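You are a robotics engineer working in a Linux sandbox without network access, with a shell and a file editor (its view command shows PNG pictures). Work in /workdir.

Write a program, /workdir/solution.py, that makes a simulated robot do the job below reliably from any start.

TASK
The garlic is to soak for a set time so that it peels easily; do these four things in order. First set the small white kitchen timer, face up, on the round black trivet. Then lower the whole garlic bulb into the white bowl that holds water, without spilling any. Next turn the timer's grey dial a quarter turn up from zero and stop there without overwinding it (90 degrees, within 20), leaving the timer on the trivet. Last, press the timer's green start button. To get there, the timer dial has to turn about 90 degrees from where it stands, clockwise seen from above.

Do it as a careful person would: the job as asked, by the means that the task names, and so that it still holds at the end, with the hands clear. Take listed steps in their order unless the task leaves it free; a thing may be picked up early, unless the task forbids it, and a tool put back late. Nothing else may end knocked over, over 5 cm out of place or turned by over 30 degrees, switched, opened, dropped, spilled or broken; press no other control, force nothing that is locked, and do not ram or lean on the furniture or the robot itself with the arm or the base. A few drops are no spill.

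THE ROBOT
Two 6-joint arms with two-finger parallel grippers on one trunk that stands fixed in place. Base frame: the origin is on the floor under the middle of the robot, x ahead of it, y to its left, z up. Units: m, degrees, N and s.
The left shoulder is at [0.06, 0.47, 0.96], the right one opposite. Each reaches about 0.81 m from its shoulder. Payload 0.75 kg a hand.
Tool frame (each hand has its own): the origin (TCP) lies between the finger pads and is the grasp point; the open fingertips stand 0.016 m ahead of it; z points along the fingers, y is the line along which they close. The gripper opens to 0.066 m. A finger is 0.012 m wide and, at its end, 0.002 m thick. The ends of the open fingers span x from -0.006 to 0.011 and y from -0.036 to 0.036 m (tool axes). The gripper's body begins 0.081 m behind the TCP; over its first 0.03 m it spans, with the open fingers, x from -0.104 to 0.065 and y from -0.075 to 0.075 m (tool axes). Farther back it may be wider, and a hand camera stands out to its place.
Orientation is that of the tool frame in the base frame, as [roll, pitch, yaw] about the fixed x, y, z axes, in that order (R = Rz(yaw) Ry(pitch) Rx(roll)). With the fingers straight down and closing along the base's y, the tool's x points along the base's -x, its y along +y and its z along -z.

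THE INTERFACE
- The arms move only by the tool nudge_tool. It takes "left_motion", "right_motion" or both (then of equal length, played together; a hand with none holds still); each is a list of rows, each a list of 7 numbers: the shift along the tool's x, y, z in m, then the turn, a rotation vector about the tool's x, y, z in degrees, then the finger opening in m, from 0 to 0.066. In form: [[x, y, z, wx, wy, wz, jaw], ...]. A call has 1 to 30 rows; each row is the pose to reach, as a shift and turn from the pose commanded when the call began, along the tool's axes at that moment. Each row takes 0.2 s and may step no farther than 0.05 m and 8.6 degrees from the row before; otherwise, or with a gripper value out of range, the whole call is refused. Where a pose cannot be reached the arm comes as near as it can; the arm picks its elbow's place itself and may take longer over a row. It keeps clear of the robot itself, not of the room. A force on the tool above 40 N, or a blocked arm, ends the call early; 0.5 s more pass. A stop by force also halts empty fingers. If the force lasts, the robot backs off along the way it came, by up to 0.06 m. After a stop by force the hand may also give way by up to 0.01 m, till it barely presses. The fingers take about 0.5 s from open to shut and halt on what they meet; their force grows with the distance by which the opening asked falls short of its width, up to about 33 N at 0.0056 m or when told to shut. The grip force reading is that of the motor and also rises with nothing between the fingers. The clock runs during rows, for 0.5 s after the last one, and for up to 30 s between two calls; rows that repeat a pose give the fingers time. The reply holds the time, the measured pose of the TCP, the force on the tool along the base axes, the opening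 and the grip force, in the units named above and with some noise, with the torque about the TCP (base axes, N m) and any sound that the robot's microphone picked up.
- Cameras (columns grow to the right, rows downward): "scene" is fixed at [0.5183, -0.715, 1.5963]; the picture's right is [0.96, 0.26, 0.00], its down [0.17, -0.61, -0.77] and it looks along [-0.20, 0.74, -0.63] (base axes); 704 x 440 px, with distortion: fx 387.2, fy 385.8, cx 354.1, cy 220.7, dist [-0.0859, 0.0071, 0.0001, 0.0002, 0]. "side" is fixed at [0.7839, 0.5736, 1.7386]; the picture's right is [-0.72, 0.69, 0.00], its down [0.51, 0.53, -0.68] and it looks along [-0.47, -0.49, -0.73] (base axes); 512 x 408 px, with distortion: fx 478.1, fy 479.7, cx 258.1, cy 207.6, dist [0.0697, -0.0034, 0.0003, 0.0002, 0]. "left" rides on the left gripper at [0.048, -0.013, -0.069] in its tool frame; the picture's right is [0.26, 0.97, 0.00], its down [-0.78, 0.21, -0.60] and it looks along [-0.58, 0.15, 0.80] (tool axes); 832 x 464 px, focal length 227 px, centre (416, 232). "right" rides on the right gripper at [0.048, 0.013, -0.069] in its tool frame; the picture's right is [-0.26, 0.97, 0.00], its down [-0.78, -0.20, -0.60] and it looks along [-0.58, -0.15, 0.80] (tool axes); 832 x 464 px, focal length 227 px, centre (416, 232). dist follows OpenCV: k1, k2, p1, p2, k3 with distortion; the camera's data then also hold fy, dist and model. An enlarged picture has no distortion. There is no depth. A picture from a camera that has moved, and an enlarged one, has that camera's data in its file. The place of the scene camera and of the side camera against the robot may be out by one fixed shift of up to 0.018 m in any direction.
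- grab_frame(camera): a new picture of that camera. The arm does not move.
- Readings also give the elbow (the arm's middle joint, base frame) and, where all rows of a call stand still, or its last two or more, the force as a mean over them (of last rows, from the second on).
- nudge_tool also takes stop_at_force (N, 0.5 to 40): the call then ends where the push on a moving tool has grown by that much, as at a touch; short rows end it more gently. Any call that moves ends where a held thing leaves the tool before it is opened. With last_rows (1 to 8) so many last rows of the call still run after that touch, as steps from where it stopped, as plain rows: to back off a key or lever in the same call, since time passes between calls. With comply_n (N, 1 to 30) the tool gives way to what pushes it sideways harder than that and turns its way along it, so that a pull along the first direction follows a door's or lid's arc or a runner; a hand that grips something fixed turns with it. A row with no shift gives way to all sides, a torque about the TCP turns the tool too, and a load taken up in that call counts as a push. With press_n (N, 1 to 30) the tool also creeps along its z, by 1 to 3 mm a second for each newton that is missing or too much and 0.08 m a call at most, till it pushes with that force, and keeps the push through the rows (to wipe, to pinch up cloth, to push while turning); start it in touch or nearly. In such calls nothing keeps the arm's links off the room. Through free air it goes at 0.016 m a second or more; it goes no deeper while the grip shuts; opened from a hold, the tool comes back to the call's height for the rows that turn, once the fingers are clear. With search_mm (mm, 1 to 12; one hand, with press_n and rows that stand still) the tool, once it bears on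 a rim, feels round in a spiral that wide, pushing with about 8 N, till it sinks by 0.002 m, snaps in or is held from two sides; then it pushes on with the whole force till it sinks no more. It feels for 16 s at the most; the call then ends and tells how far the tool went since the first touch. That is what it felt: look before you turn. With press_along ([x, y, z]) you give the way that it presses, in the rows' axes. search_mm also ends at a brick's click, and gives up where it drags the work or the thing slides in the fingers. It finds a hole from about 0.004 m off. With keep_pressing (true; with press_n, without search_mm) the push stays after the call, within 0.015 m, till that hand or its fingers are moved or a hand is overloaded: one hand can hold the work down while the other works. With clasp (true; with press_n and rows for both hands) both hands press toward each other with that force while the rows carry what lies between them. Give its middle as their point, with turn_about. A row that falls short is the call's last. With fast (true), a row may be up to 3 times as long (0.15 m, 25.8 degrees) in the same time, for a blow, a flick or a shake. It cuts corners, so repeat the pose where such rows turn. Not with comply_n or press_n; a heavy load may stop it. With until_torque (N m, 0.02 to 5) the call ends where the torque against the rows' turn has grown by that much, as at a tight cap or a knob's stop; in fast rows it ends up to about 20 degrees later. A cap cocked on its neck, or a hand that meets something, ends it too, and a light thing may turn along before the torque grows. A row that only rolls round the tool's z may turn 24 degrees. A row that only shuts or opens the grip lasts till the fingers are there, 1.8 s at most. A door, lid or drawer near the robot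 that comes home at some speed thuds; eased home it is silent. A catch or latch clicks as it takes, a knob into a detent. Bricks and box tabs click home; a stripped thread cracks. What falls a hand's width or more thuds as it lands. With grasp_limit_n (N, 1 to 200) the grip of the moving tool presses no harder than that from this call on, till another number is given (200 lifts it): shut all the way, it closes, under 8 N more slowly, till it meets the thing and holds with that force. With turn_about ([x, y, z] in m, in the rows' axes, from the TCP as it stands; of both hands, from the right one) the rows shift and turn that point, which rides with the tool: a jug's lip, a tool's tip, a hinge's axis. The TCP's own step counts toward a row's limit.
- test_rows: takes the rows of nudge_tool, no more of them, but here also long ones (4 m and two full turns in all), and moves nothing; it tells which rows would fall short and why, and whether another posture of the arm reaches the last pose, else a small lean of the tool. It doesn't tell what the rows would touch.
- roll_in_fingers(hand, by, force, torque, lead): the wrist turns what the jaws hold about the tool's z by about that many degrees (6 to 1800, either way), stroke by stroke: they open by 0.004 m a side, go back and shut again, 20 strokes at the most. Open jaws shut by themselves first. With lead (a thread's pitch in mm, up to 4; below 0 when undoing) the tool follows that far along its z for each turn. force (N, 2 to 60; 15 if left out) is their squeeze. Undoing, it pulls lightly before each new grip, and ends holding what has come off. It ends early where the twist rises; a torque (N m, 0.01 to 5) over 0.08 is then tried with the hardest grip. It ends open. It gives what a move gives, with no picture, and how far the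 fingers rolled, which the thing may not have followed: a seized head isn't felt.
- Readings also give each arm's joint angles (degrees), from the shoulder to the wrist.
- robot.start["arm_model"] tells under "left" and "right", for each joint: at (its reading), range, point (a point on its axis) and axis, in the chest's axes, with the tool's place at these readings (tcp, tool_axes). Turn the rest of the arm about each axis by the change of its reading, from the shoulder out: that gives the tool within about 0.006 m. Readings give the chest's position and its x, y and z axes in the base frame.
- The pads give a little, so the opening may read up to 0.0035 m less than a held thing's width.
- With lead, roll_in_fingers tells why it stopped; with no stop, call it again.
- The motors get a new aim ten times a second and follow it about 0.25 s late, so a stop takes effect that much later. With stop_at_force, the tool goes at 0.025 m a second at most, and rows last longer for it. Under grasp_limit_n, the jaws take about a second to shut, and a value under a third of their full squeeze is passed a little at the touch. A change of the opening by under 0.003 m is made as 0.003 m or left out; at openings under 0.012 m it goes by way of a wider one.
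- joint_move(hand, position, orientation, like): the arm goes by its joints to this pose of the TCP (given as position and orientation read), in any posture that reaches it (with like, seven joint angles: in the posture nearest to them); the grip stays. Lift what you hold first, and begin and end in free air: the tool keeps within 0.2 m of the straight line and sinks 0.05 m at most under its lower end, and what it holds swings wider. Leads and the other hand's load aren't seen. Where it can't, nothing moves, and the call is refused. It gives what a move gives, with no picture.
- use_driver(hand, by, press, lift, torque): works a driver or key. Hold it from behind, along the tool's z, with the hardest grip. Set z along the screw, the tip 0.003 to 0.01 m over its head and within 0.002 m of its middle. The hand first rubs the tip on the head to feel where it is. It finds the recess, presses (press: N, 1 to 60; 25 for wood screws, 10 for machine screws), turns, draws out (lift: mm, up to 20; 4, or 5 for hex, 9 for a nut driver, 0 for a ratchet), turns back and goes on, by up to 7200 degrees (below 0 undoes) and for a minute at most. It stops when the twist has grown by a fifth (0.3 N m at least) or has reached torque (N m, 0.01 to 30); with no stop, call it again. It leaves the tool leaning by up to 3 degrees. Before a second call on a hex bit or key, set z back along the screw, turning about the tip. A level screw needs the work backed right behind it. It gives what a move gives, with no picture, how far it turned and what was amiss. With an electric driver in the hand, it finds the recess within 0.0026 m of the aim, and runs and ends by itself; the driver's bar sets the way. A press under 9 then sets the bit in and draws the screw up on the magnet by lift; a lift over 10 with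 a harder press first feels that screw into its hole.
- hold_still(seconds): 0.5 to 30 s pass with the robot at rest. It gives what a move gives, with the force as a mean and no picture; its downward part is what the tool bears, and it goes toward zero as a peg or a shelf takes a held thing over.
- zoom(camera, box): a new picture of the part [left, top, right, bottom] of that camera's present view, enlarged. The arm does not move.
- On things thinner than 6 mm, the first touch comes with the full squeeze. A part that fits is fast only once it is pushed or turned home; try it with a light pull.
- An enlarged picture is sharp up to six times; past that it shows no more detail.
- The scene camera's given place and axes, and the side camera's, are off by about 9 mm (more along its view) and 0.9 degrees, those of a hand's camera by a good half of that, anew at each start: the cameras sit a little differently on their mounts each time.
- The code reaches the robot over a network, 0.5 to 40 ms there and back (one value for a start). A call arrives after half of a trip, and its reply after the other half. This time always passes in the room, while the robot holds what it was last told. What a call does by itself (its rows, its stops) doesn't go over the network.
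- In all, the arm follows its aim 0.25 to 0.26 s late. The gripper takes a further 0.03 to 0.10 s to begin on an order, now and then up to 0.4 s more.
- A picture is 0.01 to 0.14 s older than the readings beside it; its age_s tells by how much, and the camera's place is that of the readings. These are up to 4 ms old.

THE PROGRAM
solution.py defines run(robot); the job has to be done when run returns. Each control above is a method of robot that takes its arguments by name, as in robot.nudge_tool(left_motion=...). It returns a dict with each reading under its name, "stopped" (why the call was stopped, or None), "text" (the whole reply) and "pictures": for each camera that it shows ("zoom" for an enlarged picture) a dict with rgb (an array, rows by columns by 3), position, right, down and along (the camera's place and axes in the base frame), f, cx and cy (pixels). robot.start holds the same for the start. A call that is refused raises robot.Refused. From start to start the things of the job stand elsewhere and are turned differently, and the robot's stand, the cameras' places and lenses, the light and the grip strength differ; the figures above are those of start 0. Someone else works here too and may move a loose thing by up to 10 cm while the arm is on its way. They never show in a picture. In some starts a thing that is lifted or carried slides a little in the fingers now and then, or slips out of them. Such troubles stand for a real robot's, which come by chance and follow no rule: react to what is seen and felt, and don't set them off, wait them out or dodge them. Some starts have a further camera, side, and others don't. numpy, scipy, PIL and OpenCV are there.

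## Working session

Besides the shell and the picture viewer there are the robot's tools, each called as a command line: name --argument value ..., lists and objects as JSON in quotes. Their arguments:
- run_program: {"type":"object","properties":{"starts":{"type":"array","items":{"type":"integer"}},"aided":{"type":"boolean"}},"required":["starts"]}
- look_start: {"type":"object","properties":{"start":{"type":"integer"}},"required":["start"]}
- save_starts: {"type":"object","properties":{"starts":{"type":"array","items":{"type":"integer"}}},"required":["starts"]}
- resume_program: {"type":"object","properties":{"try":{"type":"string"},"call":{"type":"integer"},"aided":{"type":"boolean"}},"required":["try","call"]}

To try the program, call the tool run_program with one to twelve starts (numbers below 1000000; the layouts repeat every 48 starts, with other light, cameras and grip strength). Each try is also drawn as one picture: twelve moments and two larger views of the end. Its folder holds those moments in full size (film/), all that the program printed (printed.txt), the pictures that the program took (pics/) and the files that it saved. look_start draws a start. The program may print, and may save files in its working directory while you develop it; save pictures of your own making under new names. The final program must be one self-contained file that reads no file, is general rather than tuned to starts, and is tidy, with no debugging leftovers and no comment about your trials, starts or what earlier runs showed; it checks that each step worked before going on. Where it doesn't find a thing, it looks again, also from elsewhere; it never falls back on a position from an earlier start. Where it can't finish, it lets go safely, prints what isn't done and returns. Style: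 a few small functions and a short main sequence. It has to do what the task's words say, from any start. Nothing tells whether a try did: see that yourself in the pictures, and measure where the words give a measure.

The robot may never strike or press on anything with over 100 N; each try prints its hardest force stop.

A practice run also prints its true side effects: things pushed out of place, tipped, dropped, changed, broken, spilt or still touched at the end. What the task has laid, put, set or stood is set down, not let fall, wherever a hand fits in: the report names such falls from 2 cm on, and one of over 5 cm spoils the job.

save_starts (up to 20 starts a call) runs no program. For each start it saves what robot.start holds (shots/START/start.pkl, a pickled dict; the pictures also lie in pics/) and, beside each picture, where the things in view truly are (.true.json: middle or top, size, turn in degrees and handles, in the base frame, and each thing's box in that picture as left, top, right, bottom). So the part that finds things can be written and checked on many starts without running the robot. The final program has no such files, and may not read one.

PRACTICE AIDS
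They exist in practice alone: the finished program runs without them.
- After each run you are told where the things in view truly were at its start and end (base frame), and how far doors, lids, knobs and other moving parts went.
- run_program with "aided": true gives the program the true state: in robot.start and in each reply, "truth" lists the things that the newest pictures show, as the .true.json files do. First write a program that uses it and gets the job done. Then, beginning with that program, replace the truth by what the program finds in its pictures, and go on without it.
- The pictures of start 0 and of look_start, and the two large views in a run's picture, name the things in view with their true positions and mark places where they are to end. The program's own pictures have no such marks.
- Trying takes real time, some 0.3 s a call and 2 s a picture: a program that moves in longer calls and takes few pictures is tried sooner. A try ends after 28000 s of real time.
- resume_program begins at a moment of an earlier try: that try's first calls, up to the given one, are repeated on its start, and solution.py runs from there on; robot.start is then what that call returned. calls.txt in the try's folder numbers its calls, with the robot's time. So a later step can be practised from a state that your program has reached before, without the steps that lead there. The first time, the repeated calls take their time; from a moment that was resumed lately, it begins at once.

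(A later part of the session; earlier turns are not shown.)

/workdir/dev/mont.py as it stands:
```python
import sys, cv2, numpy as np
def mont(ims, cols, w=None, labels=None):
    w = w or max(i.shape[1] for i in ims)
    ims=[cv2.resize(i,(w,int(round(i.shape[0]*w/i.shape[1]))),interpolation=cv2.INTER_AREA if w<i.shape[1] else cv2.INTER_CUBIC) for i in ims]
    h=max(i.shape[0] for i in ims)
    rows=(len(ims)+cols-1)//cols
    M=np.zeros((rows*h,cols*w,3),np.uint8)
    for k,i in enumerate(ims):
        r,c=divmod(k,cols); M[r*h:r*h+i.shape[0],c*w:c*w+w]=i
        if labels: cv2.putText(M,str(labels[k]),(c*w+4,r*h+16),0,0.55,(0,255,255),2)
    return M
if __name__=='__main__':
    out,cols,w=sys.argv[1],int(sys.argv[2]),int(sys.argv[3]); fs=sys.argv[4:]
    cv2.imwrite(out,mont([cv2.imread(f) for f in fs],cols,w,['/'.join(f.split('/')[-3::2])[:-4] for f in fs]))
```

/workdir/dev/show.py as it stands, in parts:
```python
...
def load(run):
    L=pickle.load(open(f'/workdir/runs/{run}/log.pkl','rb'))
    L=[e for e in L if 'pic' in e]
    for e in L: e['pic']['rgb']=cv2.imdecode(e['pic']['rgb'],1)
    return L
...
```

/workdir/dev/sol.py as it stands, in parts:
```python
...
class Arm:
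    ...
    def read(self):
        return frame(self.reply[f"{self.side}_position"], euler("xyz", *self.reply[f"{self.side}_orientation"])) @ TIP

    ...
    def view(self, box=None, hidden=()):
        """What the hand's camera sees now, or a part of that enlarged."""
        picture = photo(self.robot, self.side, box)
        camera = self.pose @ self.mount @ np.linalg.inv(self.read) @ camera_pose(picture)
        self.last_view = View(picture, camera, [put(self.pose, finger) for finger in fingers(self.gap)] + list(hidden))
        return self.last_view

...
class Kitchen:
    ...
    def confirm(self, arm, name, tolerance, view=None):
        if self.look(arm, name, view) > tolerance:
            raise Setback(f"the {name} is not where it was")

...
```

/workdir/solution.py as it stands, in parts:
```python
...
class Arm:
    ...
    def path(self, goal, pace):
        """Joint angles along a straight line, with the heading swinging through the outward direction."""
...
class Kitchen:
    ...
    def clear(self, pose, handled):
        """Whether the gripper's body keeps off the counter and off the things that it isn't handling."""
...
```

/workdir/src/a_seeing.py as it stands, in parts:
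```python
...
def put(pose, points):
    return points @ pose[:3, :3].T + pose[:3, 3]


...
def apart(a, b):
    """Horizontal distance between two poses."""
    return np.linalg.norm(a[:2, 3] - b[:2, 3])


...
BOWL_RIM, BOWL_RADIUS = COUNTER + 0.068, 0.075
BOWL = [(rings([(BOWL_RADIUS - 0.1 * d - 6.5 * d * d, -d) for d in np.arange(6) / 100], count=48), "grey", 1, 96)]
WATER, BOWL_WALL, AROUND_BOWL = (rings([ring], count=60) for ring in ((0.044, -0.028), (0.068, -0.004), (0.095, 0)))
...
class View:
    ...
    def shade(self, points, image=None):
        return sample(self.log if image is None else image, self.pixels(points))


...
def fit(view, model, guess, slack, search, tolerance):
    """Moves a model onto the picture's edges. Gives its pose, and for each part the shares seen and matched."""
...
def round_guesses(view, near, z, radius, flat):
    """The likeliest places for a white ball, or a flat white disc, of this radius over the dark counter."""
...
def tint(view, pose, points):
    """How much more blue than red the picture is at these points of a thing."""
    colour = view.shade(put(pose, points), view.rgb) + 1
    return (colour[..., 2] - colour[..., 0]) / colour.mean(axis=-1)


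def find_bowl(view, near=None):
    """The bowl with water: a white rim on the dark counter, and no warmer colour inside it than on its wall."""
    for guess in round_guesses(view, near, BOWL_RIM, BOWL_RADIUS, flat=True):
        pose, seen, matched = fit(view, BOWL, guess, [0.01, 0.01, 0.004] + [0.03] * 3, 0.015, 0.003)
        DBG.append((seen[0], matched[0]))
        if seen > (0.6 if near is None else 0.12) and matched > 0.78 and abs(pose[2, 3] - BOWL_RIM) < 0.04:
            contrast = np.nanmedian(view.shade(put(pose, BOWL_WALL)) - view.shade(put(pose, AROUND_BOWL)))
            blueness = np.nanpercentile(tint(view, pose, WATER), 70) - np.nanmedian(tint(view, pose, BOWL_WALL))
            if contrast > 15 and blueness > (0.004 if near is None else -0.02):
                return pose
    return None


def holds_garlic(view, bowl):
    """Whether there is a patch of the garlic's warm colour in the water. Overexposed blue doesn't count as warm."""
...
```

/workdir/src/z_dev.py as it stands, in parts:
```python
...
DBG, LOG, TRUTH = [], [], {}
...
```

```bash
cd /workdir; cat src/b_arms.py src/c_job.py
```

```text
# ---------------------------------------------------------------- moving

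UPPER_ARM, ELBOW_OFFSET, FOREARM, HAND, LONGEST_SPAN = 0.3059, 11.31, 0.3, 0.2, 0.597
FRICTION = np.array([0.17, 0.95, 0.45, 0.15, 0.3, 0.2])  # how far each joint trails its command
STIFFNESS = np.radians([130, 160, 170, 40, 55, 10])  # N m per degree
DOWN = np.diag([-1.0, 1, -1])
OPEN = 0.066


def hand_pose(tips, heading, lean, roll=0):
    """The fingers point down, leaning towards the heading, and close across it."""
    return frame(tips, euler("ZYX", heading, -lean, roll) @ DOWN)


def backed(pose, distance):
    return pose @ frame((0, 0, -distance))


def raised(pose, height):
    return frame(height * UP) @ pose


def withdrawn(pose, distance):
    """The pose moved away from the work, halfway between straight up and back along the fingers."""
    return raised(backed(pose, distance / 2), distance / 2)


def gap_between(a, b):
    """The shift and the turn from one pose to another, along the first one's axes."""
    step = np.linalg.inv(a) @ b
    return step[:3, 3], Rotation.from_matrix(step[:3, :3]).as_rotvec(degrees=True)


class Arm:
    """An arm that makes up for the friction and sag of its joints and for the errors of its readings."""

    def __init__(self, robot, side):
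        self.robot, self.side, self.reply, self.jaw, self.clicked = robot, side, robot.start, OPEN, False
        self.shoulder = np.array([0.06, 0.47 if side == "left" else -0.47, 0.96])
        self.home = hand_pose(self.shoulder + (0.24, 0, 0.22), 0, 0)
        self.mount, self.wrist_error, self.plumb_lines = np.eye(4), np.zeros(3), []
        self.way, self.sag, self.friction = np.zeros(6), np.zeros(6), FRICTION
        self.command = self.tcp(self.led(self.joints(self.read)))

    @property
    def read(self):
        return frame(self.reply[f"{self.side}_position"], euler("xyz", *self.reply[f"{self.side}_orientation"])) @ TIP

    @property
    def pose(self):
        return self.skewed(self.read, self.wrist_error)

    @property
    def gap(self):
        return self.reply[f"{self.side}_finger_gap"]

    @property
    def holding(self):
        return self.jaw == 0 and self.gap > 0.002

    @property
    def parked(self):
        return apart(self.pose, self.home) < 0.03 and self.pose[2, 3] > self.home[2, 3] - 0.03

    def wrist(self, pose):
        return put(pose, -TIP[:3, 3] - HAND * UP) - self.shoulder

    def tcp(self, joints):
        upper, fore = (euler("ZY", joints[0], joints[1] + bend) for bend in (ELBOW_OFFSET, joints[2]))
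        turn = fore @ euler("ZYZ", *joints[3:])
        return frame(self.shoulder + (UPPER_ARM * upper + FOREARM * fore + HAND * turn)[:, 2], turn)

    def joints(self, pose):
        wrist = self.wrist(pose)
        span = min(np.linalg.norm(wrist), LONGEST_SPAN + 0.004)
        slope = np.degrees(np.arctan2(np.hypot(*wrist[:2]), wrist[2]))
        upper, fore = (np.degrees(np.arccos((a * a + span * span - b * b) / (2 * a * span)))
                       for a, b in ((UPPER_ARM, FOREARM), (FOREARM, UPPER_ARM)))
        twist = Rotation.from_matrix(euler("ZY", bearing(wrist), slope + fore).T @ pose[:3, :3])
        return np.array([bearing(wrist), slope - upper - ELBOW_OFFSET, upper + fore + ELBOW_OFFSET,
                         *twist.as_euler("ZYZ", degrees=True)])

    def skewed(self, read, wrist_error):
        return frame(read[:3, 3], self.tcp(self.joints(read) + np.r_[0, 0, 0, wrist_error])[:3, :3])

    def as_read(self, pose):
        read = pose
        for _ in range(2):
            read = pose @ np.linalg.inv(self.skewed(read, self.wrist_error)) @ read
        return read

    def reaches(self, pose):
        """Whether the pose is in the joints' ranges, and the hand can swing there with the wrist staying bent."""
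        if not 0.25 < np.linalg.norm(self.wrist(pose)) < LONGEST_SPAN + 0.01:
            return False
        read = self.as_read(pose)
        *_, bend, roll = abs(self.joints(read))
        *_, twist, least_bend, _ = abs(self.joints(hand_pose(read[:3, 3], self.outwards(read[:3, 3]), tilt(-read))))
        return np.linalg.norm(self.wrist(read)) < LONGEST_SPAN and bend < 120 and roll < 160 and least_bend > 10 > twist

    def outwards(self, point):
        return bearing(point - self.shoulder)

    def led(self, joints):
        """The command that takes the joints there, given the way each one is turning."""
        reach = np.hypot(*(self.tcp(joints) @ frame(-HAND * UP))[:2, 3] - self.shoulder[:2])
        load = np.array([0, reach - 0.33, 0, 0, 0, 0])
        return joints + self.sag - 4.2 * load + self.way * (self.friction + 1.6 * load)

    def pushing(self, joints, force):
        """How far beyond the joints the command has to lie for the hand to press straight down."""
        rise = np.array([(self.tcp(joints + step) - self.tcp(joints)) @ TIP for step in 0.01 * np.eye(6)])[:, 2, 3]
        return -force * rise / np.radians(0.01) / STIFFNESS

    def path(self, goal, pace):
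        """Joint angles along a straight line, with the heading swinging through the outward direction."""
        ends = []
        for pose in (self.pose, goal):
            heading, lean, roll = Rotation.from_matrix(pose[:3, :3] @ DOWN).as_euler("ZYX", degrees=True)
            outwards = self.outwards(pose[:3, 3])
            ends.append(np.array([*pose[:3, 3], outwards + wrap(heading - outwards), -lean, roll]))
        change = ends[1] - ends[0]
        count = int(max(np.linalg.norm(change[:3]), np.linalg.norm(change[3:]) / 200) / pace) + 1
        return [self.joints(self.as_read(hand_pose(spot[:3], *spot[3:]))) for spot in np.linspace(*ends, count + 1)[1:]]

    def send(self, commands, **options):
        """Plays commanded poses of the TCP as rows, split into as many steps and calls as the limits ask for."""
        rows = []
        for last, command in zip([self.command, *commands], commands):
            shift, turn = gap_between(last, command)
            count = int(max(np.linalg.norm(shift) / 0.045, np.linalg.norm(turn) / 7.5)) + 1
            rows += [last @ frame(share * shift, Rotation.from_rotvec(share * turn, degrees=True).as_matrix())
                     for share in np.arange(1, count + 1) / count]
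        for batch in (rows[first:first + 30] for first in range(0, len(rows), 30)):
            motion = [np.r_[(*gap_between(self.command, row), self.jaw)].tolist() for row in batch]
            self.reply = self.robot.nudge_tool(**{f"{self.side}_motion": motion}, **options)
            self.clicked |= "click" in self.reply["text"]
            if self.reply["stopped"]:
                self.command = self.tcp(self.joints(self.read))
                raise Setback(self.reply["stopped"])
            if "out of reach" in self.reply["text"]:
                self.command = self.tcp(self.led(self.joints(self.read)))
                raise Setback(f"the {self.side} arm can't get there")
            self.command = batch[-1]

    def move(self, goal, pace=0.025, push=None):
        """One straight move of `pace` a row. With a push it bears on something; else its shortfall is learnt."""
        commands, anchor, held = [], self.joints(self.read), self.holding
        for joints in self.path(goal, pace):
            turning = abs(joints - anchor) > 0.06
            self.way = np.where(turning, np.sign(joints - anchor), self.way)
            anchor = np.where(turning, joints, anchor)
            commands.append(self.tcp(self.led(joints) + (self.pushing(joints, push) if push else 0)))
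        self.send(commands + commands[-1:])
        if held and not self.holding:
            raise Setback(f"the {self.side} hand has lost its hold")
        if push is None:
            miss = np.clip(joints - self.joints(self.read), -1.5, 1.5)
            self.sag = self.sag + 0.75 * miss
            self.friction = np.clip(self.friction + 0.25 * self.way * miss, 0, 2.5 * FRICTION)

    def settle(self, goal, pace=0.025, within=0.002):
        for _ in range(4):
            self.move(goal, pace)
            shift, turn = map(np.linalg.norm, gap_between(self.pose, goal))
            if shift < within and turn < 1:
                return
        if shift > within + 0.004:
            raise Setback(f"the {self.side} hand stays {shift:.3f} m short of its goal")

    def grip(self, jaw, **options):
        self.jaw = jaw
        self.send([self.command] * 3, **options)

    def grasp(self, width, tolerance, force):
        self.grip(0, grasp_limit_n=force)
        if abs(self.gap - width) > tolerance:
            raise Setback(f"the fingers have shut to {self.gap:.3f} m instead of {width} m")

    @contextmanager
    def lifting(self, height):
        """Lifts what the hand holds to this height of the tips, and puts it back if carrying it goes wrong."""
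        pick = self.pose
        try:
            self.move(raised(pick, height - pick[2, 3]), pace=0.012)
            yield
        except Setback:
            if self.holding:
                for pose in (self.pose, pick):
                    self.move(raised(pose, height - pose[2, 3]), pace=0.015)
                self.lower(pick)
            raise

    def lower(self, goal):
        """Goes down gently until the hand no longer follows, as what it holds is borne."""
        self.move(raised(goal, 0.012), pace=0.007)
        for height in (0.002, -0.002, -0.006, -0.01):
            self.move(raised(goal, height), pace=0.004, push=2)
            if self.pose[2, 3] > goal[2, 3] + height:
                return

    def let_go(self):
        """Eases off, opens only as far as is needed, and draws back before it opens fully."""
        if self.holding:
            self.move(self.pose, push=0)
            self.grip(min(self.gap + 0.018, OPEN))
        if self.pose[2, 3] < BOWL_RIM + 0.03:
            self.move(withdrawn(self.pose, 0.075), pace=0.012)
        if self.jaw < OPEN:
            self.grip(OPEN)

    def park(self):
        if not self.parked:
            self.move(self.home, pace=0.035)

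    def view(self, box=None, hidden=()):
        """What the hand's camera sees now, or a part of that enlarged."""
        picture = photo(self.robot, self.side, box)
        camera = self.pose @ self.mount @ np.linalg.inv(self.read) @ camera_pose(picture)
        self.last_view = View(picture, camera, [put(self.pose, finger) for finger in fingers(self.gap)] + list(hidden))
        return self.last_view

    def calibrate(self):
        """Finds how the camera sits on the hand, by holding the fingers up against the wall."""
        for heading, lean in ((0, 65), (-25, 65), (25, 65), (0, 80)):
            self.move(hand_pose(self.shoulder + (0.33, 0, 0.35), heading, lean), pace=0.035)
            seen = find_fingers(View(photo(self.robot, self.side)), self.read, self.gap)
            if seen is not None:
                self.mount = np.linalg.inv(seen) @ self.read
                break
        self.park()

    def level_by(self, thing):
        """Learns the wrist's errors from a thing that lies level, and gives the thing's corrected pose."""
        in_hand = np.linalg.inv(self.pose) @ thing
        if tilt(thing) < (4 if self.plumb_lines else 10):
            self.plumb_lines.append((self.read, in_hand[:3, 2]))

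            def misfit(error):
                leans = [(self.skewed(read, error)[:3, :3] @ up)[:2] for read, up in self.plumb_lines[-6:]]
                return np.append(np.degrees(leans), error / 5)

            self.wrist_error = least_squares(misfit, self.wrist_error, loss="soft_l1").x
        return self.pose @ in_hand


# ---------------------------------------------------------------- finding and approaching

# For each thing: its finder, the height of its frame, and the radius and top that the hands keep clear of.
THINGS = {"timer": (find_timer, COUNTER + TIMER_HEIGHT, 0.059, 0.017), "trivet": (find_trivet, TRIVET_TOP, 0.09, 0),
          "garlic": (find_garlic, GARLIC_MIDDLE, 0.028, 0.031), "bowl": (find_bowl, BOWL_RIM, 0.075, 0)}
BODY = np.vstack([grid(np.linspace(-0.108, 0.062, 7), np.linspace(-0.075, 0.075, 7), -0.097).reshape(-1, 3),
                  grid(np.array([-0.02, 0.02]), np.array([-0.06, 0.06]), -0.05).reshape(-1, 3), [(0.058, 0, -0.08)]])
LEANS, SWINGS = range(0, 61, 4), range(-90, 91, 15)
STAND_OFF = 0.06


def awkwardness(arm, poses):
    """How far these poses are from an upright hand that faces outwards on a bent arm."""
    leans = [tilt(-pose) for pose in poses]
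    swings = [wrap(bearing(pose[:3, 1]) - 90 - arm.outwards(pose[:3, 3])) for pose in poses]
    span = max(np.linalg.norm(arm.wrist(pose)) for pose in poses)
    return np.mean(leans) + np.mean(np.square(swings)) / 400 + 1200 * max(span - 0.535, 0)


class Kitchen:
    """The robot's two arms, and where it last saw each thing."""

    def __init__(self, robot):
        self.robot, self.places, self.wound, self.started = robot, {}, 0, False
        self.chosen, self.shunned = [], []
        self.arms = [Arm(robot, side) for side in ("left", "right")]
        self.cameras = [camera for camera in ("scene", "side") if camera in robot.start["pictures"]]
        for name in THINGS:
            for camera in self.cameras:
                if name not in self.places:
                    self.spot(View(robot.start["pictures"][camera]), name)

    def spot(self, view, name):
        """Looks for a thing from afar, where its height tells its distance better than its size does."""
        finder, height = THINGS[name][:2]
        pose = finder(view)
        if pose is not None:
            self.places[name] = level(view.at_height(view.pixels(pose[:3, 3]), height), bearing(pose[:3, 0]))
        return pose is not None

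    def search(self, name):
        """Notes one likely place after another: the last known, then from the fixed cameras, then from above."""
        yield name in self.places
        for arm in self.arms:
            arm.park()
        for camera in self.cameras:
            yield self.spot(View(photo(self.robot, camera)), name)
        for arm in self.arms:
            for heading in -np.sign(arm.shoulder[1]) * np.array([45, 20, -5]):
                lookout = level(arm.shoulder, heading) @ hand_pose((0.37, 0, 0.26), 0, 8)
                self.take(arm).move(lookout)
                yield self.spot(arm.view(), name)

    def look(self, arm, name, view=None):
        """Looks for a thing near its last place with a hand's camera; gives how far off that place it is."""
        before = self.places[name]
        pose = THINGS[name][0](view or arm.view(), before)
        if pose is None:
            return np.inf
        self.places[name] = arm.level_by(pose) if name in ("timer", "bowl") else pose
        return apart(pose, before)

    def confirm(self, arm, name, tolerance, view=None):
        if self.look(arm, name, view) > tolerance:
            raise Setback(f"the {name} is not where it was")

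    def viewpoints(self, name):
        place = self.places[name][:3, 3]
        for arm, swing, lean in product(self.arms, (0, -20, 20), LEANS[4:]):
            pointing = hand_pose(place, arm.outwards(place) + swing, lean)
            yield arm, [backed(pointing, 0.07 + THINGS[name][2])], 6 * arm.parked

    def locate(self, name):
        """Brings a hand's camera over a thing and finds it exactly; gives that arm."""
        for _ in filter(None, self.search(name)):
            for _ in range(3):
                arm, (viewpoint,) = self.choose(self.viewpoints(name))
                self.take(arm).move(viewpoint)
                off = self.look(arm, name)
                if off < 0.025:
                    return arm
                if off == np.inf:
                    self.shunned += self.chosen
                    break
        self.places.pop(name, None)
        raise Setback(f"the {name} can't be found")

    def clear(self, pose, handled):
        """Whether the gripper's body keeps off the counter and off the things that it isn't handling."""
        body = put(pose, BODY)
        for name in self.places.keys() - {handled}:
            radius, top = THINGS[name][2:]
            offset = body - self.places[name][:3, 3]
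            if ((np.linalg.norm(offset[:, :2], axis=1) < radius + 0.015) & (offset[:, 2] < top + 0.005)).any():
                return False
        return body[:, 2].min() > COUNTER + 0.015

    def choose(self, plans, handled=None):
        """The best feasible plan, each an arm, its poses and an added cost. Plans like failed ones are shunned."""
        def cost(plan):
            arm, poses, added = plan
            alike = sum((poses[0][:3, :3] * turn).sum() > 2.97 for turn in self.shunned)
            return awkwardness(arm, poses) + added + 8 * alike

        for arm, poses, _ in sorted(plans, key=cost):
            if all(arm.reaches(pose) and self.clear(pose, handled) for pose in poses):
                self.chosen = [poses[0][:3, :3]]
                return arm, poses
        raise Setback("no hand can reach there")

    def take(self, arm):
        """Gets the other arm out of this one's way."""
        for other in self.arms:
            if other is not arm:
                other.park()
        return arm

    def approach(self, arm, name, goal, jaw):
        """Homes in on a pose that goes with a thing, looking at the thing on the way."""
        on_thing = np.linalg.inv(self.places[name]) @ goal
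        for distance, tolerance in ((STAND_OFF, 0.025), (0.024, 0.006)):
            self.take(arm).move(withdrawn(self.places[name] @ on_thing, distance))
            self.confirm(arm, name, tolerance)
        arm.grip(jaw)
        arm.move(withdrawn(self.places[name] @ on_thing, 0.007), pace=0.008)
        arm.settle(self.places[name] @ on_thing, pace=0.004)
        if name == "timer":  # the garlic's outline is lost in the hand's shadow by now
            self.confirm(arm, name, 0.005)

    @contextmanager
    def attempt(self):
        """If something goes wrong in here, the hands let go and draw back."""
        try:
            yield
        except (Setback, self.robot.Refused) as setback:
            print(f"Setback: {setback}.")
            self.shunned += self.chosen
            for arm in self.arms:
                with suppress(Setback, self.robot.Refused):
                    arm.let_go()
```

```bash
cd /workdir; cat src/d_steps.py src/z_dev.py; cat dev/build.py
```

```text
# ---------------------------------------------------------------- the four steps

RIDGE_WIDTHS = (0.0065, 0.03)  # taken by its sides, or by its ends
QUARTER_TURN = 90
HOLD_DOWN = 9  # newtons on the dial while it is wound
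CENTRED, STILL_ON = 0.032, 0.05  # how far off the trivet's middle the timer may be when set down, and later on
CARRIED, AFLOAT = 0.038, -0.026  # heights of the garlic's middle over the bowl's rim
PAST_MIDDLE = 0.011  # how far the fingertips reach past the garlic's middle
ATTEMPTS = 8


def ridge_grip(timer, angle, side, lean, along=0):
    """The pose that holds the ridge of a dial wound to this angle, from one of its four sides."""
    height = DISC_TOP + 0.002 + 0.005 * np.sin(np.radians(lean))
    return timer @ level(DIAL, -angle) @ hand_pose((0, 0 if side % 2 else along, height), 90 * (side + 1), lean)


def take_ridge(kitchen, arm, goal):
    ridge = (kitchen.places["timer"] @ level(DIAL, -kitchen.wound))[:3, 1]
    width = RIDGE_WIDTHS[round(abs(ridge @ goal[:3, 1]))]
    kitchen.approach(arm, "timer", goal, width + 0.016)
    arm.grasp(width, 0.004, force=200)


def winding_plans(arms, timer, angle, shares):
    """Ways to turn the dial by these shares of what it still lacks."""
    for arm, side, lean, share in product(arms, range(4), LEANS, shares):
        start, end = (ridge_grip(timer, a, side, lean) for a in (angle, angle + share * (QUARTER_TURN - angle)))
        yield arm, [start, end, withdrawn(start, STAND_OFF)], 30 * (side % 2) + 100 * (1 - share)


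def seats(kitchen):
    """Poses for the timer, each with the cost of winding it there. On a far trivet it sits a little off the middle."""
    trivet = kitchen.places["trivet"][:3, 3]
    for arm, heading in product(kitchen.arms, range(0, 360, 10)):
        inset = np.clip(np.linalg.norm(trivet - arm.shoulder) - 0.6, 0, 0.018)
        seat = level(put(level(trivet, arm.outwards(trivet)), np.array([-inset, 0, TIMER_HEIGHT])), heading)
        plans = winding_plans([arm], seat, kitchen.wound, [1])
        yield seat, min(awkwardness(arm, poses) + cost for _, poses, cost in plans)


def carrying_plans(kitchen):
    """Ways to take the timer by its ridge and set it on a seat."""
    timer = kitchen.places["timer"]
    for (seat, cost), arm, side, lean in product(seats(kitchen), kitchen.arms, range(4), LEANS):
        pick, place = (ridge_grip(pose, kitchen.wound, side, lean, along=0.008) for pose in (timer, seat))
        lifted = [raised(pose, place[2, 3] + 0.02 - pose[2, 3]) for pose in (pick, place)]
        yield arm, [pick, place, *lifted, withdrawn(pick, STAND_OFF)], cost + 30 * (side % 2)


def read_dial(kitchen):
    """How far the dial is wound, from an enlarged picture."""
    arm = kitchen.locate("timer")
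    corners = arm.last_view.pixels(put(kitchen.places["timer"], 1.3 * CASE)).clip(0, arm.last_view.grey.shape[::-1])
    view = arm.view(box=np.r_[corners.min(axis=0), corners.max(axis=0)].astype(int).tolist())
    kitchen.confirm(arm, "timer", 0.01, view)
    angle = dial_angle(view, kitchen.places["timer"])
    if angle is None:
        raise Setback("the dial can't be read")
    return max(angle, 0)


def seated(kitchen, within):
    timer = kitchen.places["timer"]
    return apart(timer, kitchen.places["trivet"]) < within and tilt(timer) < 5


def timer_on_trivet(kitchen, within=CENTRED):
    kitchen.wound = read_dial(kitchen)
    kitchen.locate("trivet")
    return seated(kitchen, within)


def set_timer(kitchen):
    """Carries the timer by the ridge of its dial, as the case is wider than the fingers open."""
    arm, (pick, place, _, above, _) = kitchen.choose(carrying_plans(kitchen), "timer")
    in_hand = np.linalg.inv(pick) @ kitchen.places["timer"]
    take_ridge(kitchen, arm, pick)
    with arm.lifting(above[2, 3]):
        arm.move(above, pace=0.02)
    kitchen.places["timer"] = place @ in_hand
    arm.lower(place)
    arm.let_go()


def garlic_grip(middle, heading, lean):
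    return backed(hand_pose(middle, heading, lean), -PAST_MIDDLE)


def soaking_plans(kitchen):
    """Ways to pick the garlic, stop short to see the bowl, and hold it where the fingers will miss the rim."""
    garlic, bowl = kitchen.places["garlic"][:3, 3], kitchen.places["bowl"][:3, 3]
    for arm, swing, lean, last_lean in product(kitchen.arms, SWINGS, LEANS, (18, 24, 30)):
        pick = garlic_grip(garlic, arm.outwards(garlic) + swing, lean)
        short, above = (level(bowl, arm.outwards(bowl)) @ garlic_grip((beyond, 0, CARRIED), 0, last_lean)
                        for beyond in (-0.018, 0.0006 * (last_lean - 8)))
        lifted = raised(pick, above[2, 3] - pick[2, 3])
        yield arm, [pick, short, above, lifted, withdrawn(pick, STAND_OFF)], abs(lean - 18)


def garlic_in_bowl(kitchen):
    """Whether the garlic has gone from the counter and shows in the water."""
    arm = kitchen.locate("bowl")
    return "garlic" not in kitchen.places and holds_garlic(arm.last_view, kitchen.places["bowl"])


def soak_garlic(kitchen):
    """Lowers the bulb until it floats; any deeper, and the opening fingers would wedge in the bowl."""
    kitchen.locate("garlic")
    arm, (pick, short, above, *_) = kitchen.choose(soaking_plans(kitchen), "garlic")
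    on_bowl = np.linalg.inv(kitchen.places["bowl"]) @ above
    kitchen.approach(arm, "garlic", pick, OPEN)
    arm.grasp(0.051, 0.012, force=18)
    with arm.lifting(above[2, 3]):
        arm.move(short, pace=0.018)
        bulb = put(backed(arm.pose, PAST_MIDDLE), 1.25 * BULB)
        kitchen.confirm(arm, "bowl", 0.025, arm.view(hidden=[bulb]))
        above = kitchen.places["bowl"] @ on_bowl
        arm.settle(raised(above, -0.012), pace=0.01, within=0.004)
    del kitchen.places["garlic"]
    arm.move(raised(above, AFLOAT - CARRIED), pace=0.005)
    arm.let_go()


def dial_wound(kitchen):
    return timer_on_trivet(kitchen, STILL_ON) and abs(kitchen.wound - QUARTER_TURN) < 9


def wind_dial(kitchen):
    """Turns the ridge while pressing down, so that the timer doesn't turn with it."""
    if not seated(kitchen, STILL_ON):
        return set_timer(kitchen)
    plans = winding_plans(kitchen.arms, kitchen.places["timer"], kitchen.wound, (1, 0.75, 0.5, 0.25))
    arm, (start, end, _) = kitchen.choose(plans, "timer")
    take_ridge(kitchen, arm, start)
    end = arm.pose @ np.linalg.inv(start) @ end
    arm.move(raised(arm.pose, -0.001), pace=0.0004, push=HOLD_DOWN)
    arm.move(end, pace=0.015, push=HOLD_DOWN)
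    arm.let_go()


def pressing_plans(kitchen):
    """Poses just over the button; a hand that leans back over the dial would touch its ridge."""
    button, dial = put(kitchen.places["timer"], np.array([BUTTON, DIAL]))
    for arm, swing, lean in product(kitchen.arms, SWINGS, LEANS):
        heading = arm.outwards(button) + swing
        pose = hand_pose(button + (0.005 + 0.004 * np.sin(np.radians(lean))) * UP, heading, lean)
        over_dial = lean > 8 and abs(wrap(heading - bearing(button - dial))) < 70
        yield arm, [pose, withdrawn(pose, STAND_OFF)], 100 * over_dial


def started(kitchen):
    return kitchen.started


def press_start(kitchen):
    """Presses the button harder and harder, and once more after its click, so that it is right down."""
    if not dial_wound(kitchen):
        return wind_dial(kitchen)
    arm, (above, _) = kitchen.choose(pressing_plans(kitchen))
    arm.clicked = False
    try:
        kitchen.approach(arm, "timer", above, 0)
        above = arm.pose
        for push in (1, 3, 5, 8, 11, 14, 17, 20, 23):
            last = arm.clicked
            arm.move(raised(above, -0.0075 - 0.0004 * push), pace=0.004, push=push)
            if last:
                break
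    finally:
        kitchen.started = arm.clicked
    arm.let_go()


STEPS = [("set the timer on the trivet", timer_on_trivet, set_timer),
         ("lower the garlic into the water", garlic_in_bowl, soak_garlic),
         ("wind the dial a quarter turn", dial_wound, wind_dial),
         ("press the start button", started, press_start)]


def complete(kitchen, is_done, action):
    """Repeats an action until it is seen to have worked."""
    kitchen.shunned = []
    for attempts_left in range(ATTEMPTS, -1, -1):
        with kitchen.attempt():
            if is_done(kitchen):
                return True
            if attempts_left:
                action(kitchen)
    return False


def survey(kitchen):
    """Calibrates the hands, levels a wrist by the bowl's rim, and looks for what the fixed cameras have missed."""
    for arm in kitchen.arms:
        with kitchen.attempt():
            arm.calibrate()
    for name in ["bowl"] + [name for name in THINGS if name not in kitchen.places]:
        with kitchen.attempt():
            kitchen.locate(name)


def run(robot):
    kitchen = Kitchen(robot)
    survey(kitchen)
    for number, (_, is_done, action) in enumerate(STEPS):
        if not complete(kitchen, is_done, action):
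            print("Not done:", "; ".join(name for name, *_ in STEPS[number:]))
            break
    for arm in kitchen.arms:
        with kitchen.attempt():
            arm.park()


# ================= dev tail
import pickle, traceback, warnings, re
np.set_printoptions(precision=1, suppress=True, linewidth=200)
DBG, LOG, TRUTH = [], [], {}
NAMES = {"timer": "kitchen timer", "trivet": "trivet", "garlic": "garlic bulb", "bowl": "cereal bowl"}
class Spy:
    def __init__(s, robot):
        s.robot, s.start, s.n = robot, robot.start, 0
        s.note(robot.start)
    def note(s, r):
        for t in r.get("truth") or []: TRUTH[t["name"]] = t
    def __getattr__(s, k):
        f = getattr(s.robot, k)
        if k == "Refused": return f
        def call(**kw):
            r = f(**kw); s.n += 1; s.note(r); s.last = r
            extra = [l for l in r["text"].split("\n") if re.search("sound|hear|click|beep|thud|microph|stopp|short|reach", l)]
            if extra or r["stopped"]: print("   !!", s.n, (r["stopped"] or "")[:75], [l[:60] for l in extra if not l.startswith("stopped")])
            return r
        return call
_move, _look, _grip, _view, _dial, _run, _choose, _spot = Arm.move, Kitchen.look, Arm.grip, Arm.view, dial_angle, run, Kitchen.choose, Kitchen.spot
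def desc(arm, p):
    h, l, r = Rotation.from_matrix(p[:3, :3] @ DOWN).as_euler("ZYX", degrees=True)
    return f"{(p[:3,3]*1000).round().astype(int)} sw{wrap(h-arm.outwards(p[:3,3])):.0f} ln{-l:.0f}"
def move(s, goal, *a, **k):
    try: _move(s, goal, *a, **k)
    finally:
        print(f"{s.robot.n:3d} {s.side[0]} move {desc(s, goal)} err {(s.pose-goal)[:3,3]*1000} {np.linalg.norm(gap_between(s.pose, goal)[1]):.1f} F {np.array(s.reply[s.side+'_contact_force']).round()} gap {s.gap*1000:.1f} s{np.linalg.norm(s.wrist(s.read)):.3f}", k.get("push", ""))
        LOG.append(dict(n=s.robot.n, side=s.side, cmd=s.joints(s.command @ TIP), way=s.way, q=s.joints(s.read), qd=s.joints(s.as_read(goal)), push=k.get("push", 0), r={a: b for a, b in s.reply.items() if a.startswith(s.side)}))
def grip(s, jaw, **k):
    _grip(s, jaw, **k); print(f"{s.robot.n:3d} {s.side[0]} grip {jaw*1000:.0f} -> {s.gap*1000:.1f} {s.reply[s.side+'_finger_force']}N")
def terr(k, name):
    p, t = k.places[name], TRUTH.get(NAMES[name])
    out = f"{(p[:3,3]*1000).round().astype(int)} tilt {tilt(p):.1f}"
    if name == "timer": out += f" yaw {bearing(p[:3,0]):.0f}"
    if t: out += f" true-err {(p[:2,3]-t['centre'][:2])*1000}" + (f" {wrap(bearing(p[:3,0])-t['yaw']):.1f}" if name == "timer" else "")
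    return out
def look(k, arm, name, *a, **kw):
    DBG.clear(); off = _look(k, arm, name, *a, **kw)
    print(f"{k.robot.n:3d} {arm.side[0]} look {name} off {off*1000:.1f} {terr(k, name)}", f"wr {arm.wrist_error}" if name in ("timer", "bowl") else "", np.round(np.float64(DBG), 2).tolist()[:3])
    LOG[-1].update(name=name, off=off, place=k.places[name]); return off
def spot(k, view, name):
    ok = _spot(k, view, name); print("spot", name, ok and terr(k, name)); return ok
def view(s, *a, **k):
    v = _view(s, *a, **k); pic = dict(list(s.robot.last["pictures"].values())[0])
    pic["rgb"] = cv2.imencode(".png", pic["rgb"])[1]
    LOG.append(dict(n=s.robot.n, side=s.side, pic=pic, camera=v.camera, pose=s.pose, gap=s.gap, truth=dict(TRUTH), places=dict(KITCHEN[0].places))); return v
def dial_angle(v, t):
    a = _dial(v, t); print("    dial", a if a is None else round(a, 1), {k: x for k, x in TRUTH.get("timer dial", {}).items() if k in ("now", "yaw")}); return a
_holds = holds_garlic
def holds_garlic(v, b):
    DBG.clear(); r = _holds(v, b); print("    holds", r, np.round(DBG, 3).tolist()); return r
KITCHEN = []
_init = Kitchen.__init__
def init(k, robot): KITCHEN.append(k); _init(k, robot)
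Arm.move, Kitchen.look, Arm.grip, Arm.view, Kitchen.spot, Kitchen.__init__ = move, look, grip, view, spot, init
import sys, io
def run(robot):
    out, sys.stdout = sys.stdout, open("trace.txt", "w")
    try: _run(Spy(robot))
    except Exception: print(traceback.format_exc())
    sys.stdout.close(); sys.stdout = out
    print("\n".join(l.rstrip()[:110] for l in open("trace.txt") if re.match("Setback|Not|Trace|\\w*Error", l))[:700])
    pickle.dump(LOG, open("log.pkl", "wb"))
import sys,re
parts=['a_seeing','b_arms','c_job','d_steps']
s=''.join(open(f'/workdir/src/{p}.py').read() for p in parts)
if 'clean' in sys.argv: s=re.sub(r'.*DBG.*\n','',s)
if 'fault' in sys.argv: s+=open('/workdir/src/y_fault.py').read()
if 'dev' in sys.argv: s+=open('/workdir/src/z_dev.py').read()
open(sys.argv[1],'w').write(s)
```

```bash
cd /workdir; mkdir -p src_old4; cp src/* src_old4/; python3 - <<'E'
p='src/a_seeing.py'
s=open(p).read()
old=s[s.index('def find_bowl('):s.index('def holds_garlic(')]
new='''def find_bowl(view, near=None):
    """A white rim on the dark counter. Unless its place is known, it must also be bluer inside than on its wall."""
    for guess in round_guesses(view, near, BOWL_RIM, BOWL_RADIUS, flat=True):
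        pose, seen, matched = fit(view, BOWL, guess, [0.01, 0.01, 0.004] + [0.03] * 3, 0.015, 0.003)
        DBG.append((seen[0], matched[0]))
        if seen > (0.6 if near is None else 0.12) and matched > 0.78 and abs(pose[2, 3] - BOWL_RIM) < 0.04:
            contrast = np.nanmedian(view.shade(put(pose, BOWL_WALL)) - view.shade(put(pose, AROUND_BOWL)))
            blueness = np.nanmedian(tint(view, pose, WATER)) - np.nanpercentile(tint(view, pose, BOWL_WALL), 10)
            if contrast > 15 and (near is not None or blueness > 0.033):
                return pose
    return None


'''
s=s.replace(old,new)
open(p,'w').write(s)
p='src/c_job.py'
s=open(p).read()
old='''        if name == "timer":  # the garlic's outline is lost in the hand's shadow by now
            self.confirm(arm, name, 0.005)
'''
new='''        if name == "timer" and not self.shunned:  # the hand's shadow hides the garlic by now, and may hide the timer
            self.confirm(arm, name, 0.005)
'''
assert old in s
s=s.replace(old,new)
open(p,'w').write(s)
E
python3 dev/build.py dev/sol.py; cat dev/t23.py; ls dev; ls runs | tail -30
```

```text
import sys,time; sys.path.insert(0,'dev')
from show import *; from sol import *
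import data
np.set_printoptions(precision=0,suppress=True,linewidth=200)
sol.DBG=[]
N={'timer':'kitchen timer','trivet':'trivet','garlic':'garlic bulb','bowl':'cereal bowl'}
for s in range(36):
    d,T=data.load(s); out=[]
    for c in ('scene','side'):
        if c not in d['pictures']: continue
        v=View(d['pictures'][c])
        for n in ('garlic','bowl'):
            p=THINGS[n][0](v)
            if p is None: out.append(f'{c}:{n}:none')
            else:
                e=np.linalg.norm(v.at_height(v.pixels(p[:3,3]),THINGS[n][1])[:2]-T[N[n]]['centre'][:2])
                if e>.05: out.append(f'{c}:{n}:WRONG{p[:3,3]*1000}')
    if out: print(s,out)
H={True:[],False:[]}; miss=[]
for run in sorted(glob.glob('runs/01[56789]*')):
    for e in load(run[5:]):
        n=e.get('name')
        if n in('garlic','bowl') and (e['gap']>.06 or n=='garlic'):
            v=view(e); p=THINGS[n][0](v,e['places'][n]); c=e['truth'][N[n]]['centre']
            if p is None or np.linalg.norm(p[:2,3]-c[:2])>.025: miss.append((run[5:],e['n'],n))
            elif n=='bowl':
                sol.DBG.clear(); holds_garlic(v,p); H[bool(np.linalg.norm(np.subtract(e['truth']['garlic bulb']['centre'][:2],c[:2]))<0.05)].append(sol.DBG[0])
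print(miss,{k:(len(x),min(x),max(x)) for k,x in H.items()})
bowlviews.pkl
build.py
cams.pkl
clean.py
data.py
ends.py
fitfinger.py
fittimer.py
fric.py
kin.py
logs.py
margins.py
mont.py
show.py
slips.py
sol.py
sum.py
summ.py
t1.py
t10.py
t11.py
t12.py
t13.py
t14.py
t15.py
t16.py
t17.py
t18.py
t19.py
t2.py
t20.py
t21.py
t22.py
t23.py
t24.py
t25.py
t26.py
t3.py
t30.py
t31.py
t32.py
t33.py
t34.py
t35.py
t36.py
t37.py
t4.py
t5.py
t6.py
t7.py
t8.py
t9.py
vis.py
024_start45
024_start46
024_start47
025_start14405
025_start19206
025_start24010
025_start28811
025_start33617
025_start38419
025_start43224
025_start4801
025_start48026
025_start52833
025_start57635
025_start9602
026_start14405
026_start19206
026_start9602
027_start1121
027_start1425
027_start1490
027_start1782
027_start19206
027_start1973
027_start2096
027_start342
027_start533
027_start628
027_start847
027_start922
```

```bash
cd /workdir; python3 - <<'E'
p='src/a_seeing.py'
s=open(p).read()
s=s.replace('''    """A white rim on the dark counter. Unless its place is known, it must also be bluer inside than on its wall."""''','''    """A white rim on the dark counter. Unless it is where expected, it must be bluer inside than on its wall."""''')
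s=s.replace('''            if contrast > 15 and (near is not None or blueness > 0.033):''','''            if contrast > 15 and (blueness > 0.033 or near is not None and apart(pose, near) < 0.05):''')
open(p,'w').write(s)
E
python3 dev/build.py dev/sol.py; time python3 dev/t23.py; cat dev/show.py
```

```text
0 ['scene:bowl:WRONG[526. 404. 997.]']
4 ['scene:bowl:WRONG[526. 363. 999.]']
21 ['scene:garlic:none']
25 ['scene:bowl:none']
26 ['side:garlic:none']
31 ['scene:garlic:none']
33 ['side:garlic:none']
[] {True: (29, np.float32(0.103326224), np.float32(0.15296416)), False: (75, np.float32(-0.0026406995), np.float32(0.011359724))}
import sys,pickle,cv2,numpy as np,glob; sys.path.insert(0,'/workdir/dev')
from mont import mont
import sol
def load(run):
    L=pickle.load(open(f'/workdir/runs/{run}/log.pkl','rb'))
    L=[e for e in L if 'pic' in e]
    for e in L: e['pic']['rgb']=cv2.imdecode(e['pic']['rgb'],1)
    return L
def view(e): return sol.View(e['pic'],e['camera'],[sol.put(e['pose'],f) for f in sol.fingers(e['gap'])])
def draw(e):
    im=e['pic']['rgb'][...,::-1].copy(); v=view(e); n=e.get('name')
    if n:
        M={'timer':sol.TIMER,'garlic':sol.GARLIC,'bowl':sol.BOWL,'trivet':[(sol.rings([(.09,0)]),)]}[n]
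        for p in M: cv2.polylines(im,[cv2.convexHull(np.int32(v.pixels(sol.put(e['place'],p[0]))*16))],True,(0,0,255) if e['off']>1 else (0,255,0),1,cv2.LINE_AA,4)
    return im
if __name__=='__main__':
    ims=[];lab=[]
    for a in sys.argv[3:]:
        run,ns=a.split(':'); L=load(run)
        for n in map(int,ns.split(',')):
            e=[e for e in L if e['n']==n][0]; ims.append(draw(e)); lab.append(f"{run[4:]} {n} {e.get('name')}")
    cv2.imwrite('/workdir/pics/m1.png',mont(ims,int(sys.argv[1]),int(sys.argv[2]),lab))
real	0m24.416s
user	0m24.014s
sys	0m0.439s
```

```bash
cd /workdir; cat > dev/t38.py <<'E'
import sys,time; sys.path.insert(0,'dev')
from show import *; from sol import *
sol.DBG=[]
H={True:[],False:[]}; miss=[]
for run in sorted(glob.glob('runs/02[2-7]*')):
    try: L=load(run[5:])
    except Exception: continue
    for e in L:
        n=e.get('name')
        if n=='bowl' and e['gap']>.06 and e['truth']:
            v=view(e); p=find_bowl(v,e['places'][n]); c=e['truth']['cereal bowl']['centre']
            if p is None or np.linalg.norm(p[:2,3]-c[:2])>.025: miss.append((run[5:],e['n'],n))
            else:
                sol.DBG.clear(); holds_garlic(v,p); k=bool(np.linalg.norm(np.subtract(e['truth']['garlic bulb']['centre'][:2],c[:2]))<0.05)
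                H[k].append((round(float(sol.DBG[0]),3),run[5:],e['n']))
print(miss); print(sorted(H[True])[:8]); print(sorted(H[False])[-5:]); print({k:len(v) for k,v in H.items()})
E
python3 dev/t38.py; python3 dev/build.py solution.py dev
```

```text
[]
[(0.072, '027_start847', 85), (0.073, '027_start847', 61), (0.073, '027_start847', 128), (0.075, '027_start847', 125), (0.078, '027_start847', 108), (0.079, '027_start847', 68), (0.094, '027_start847', 88), (0.096, '027_start847', 65)]
[(0.007, '027_start1121', 8), (0.007, '027_start1425', 44), (0.008, '027_start1490', 8), (0.011, '027_start847', 8), (0.012, '027_start847', 39)]
{True: 29, False: 56}
```

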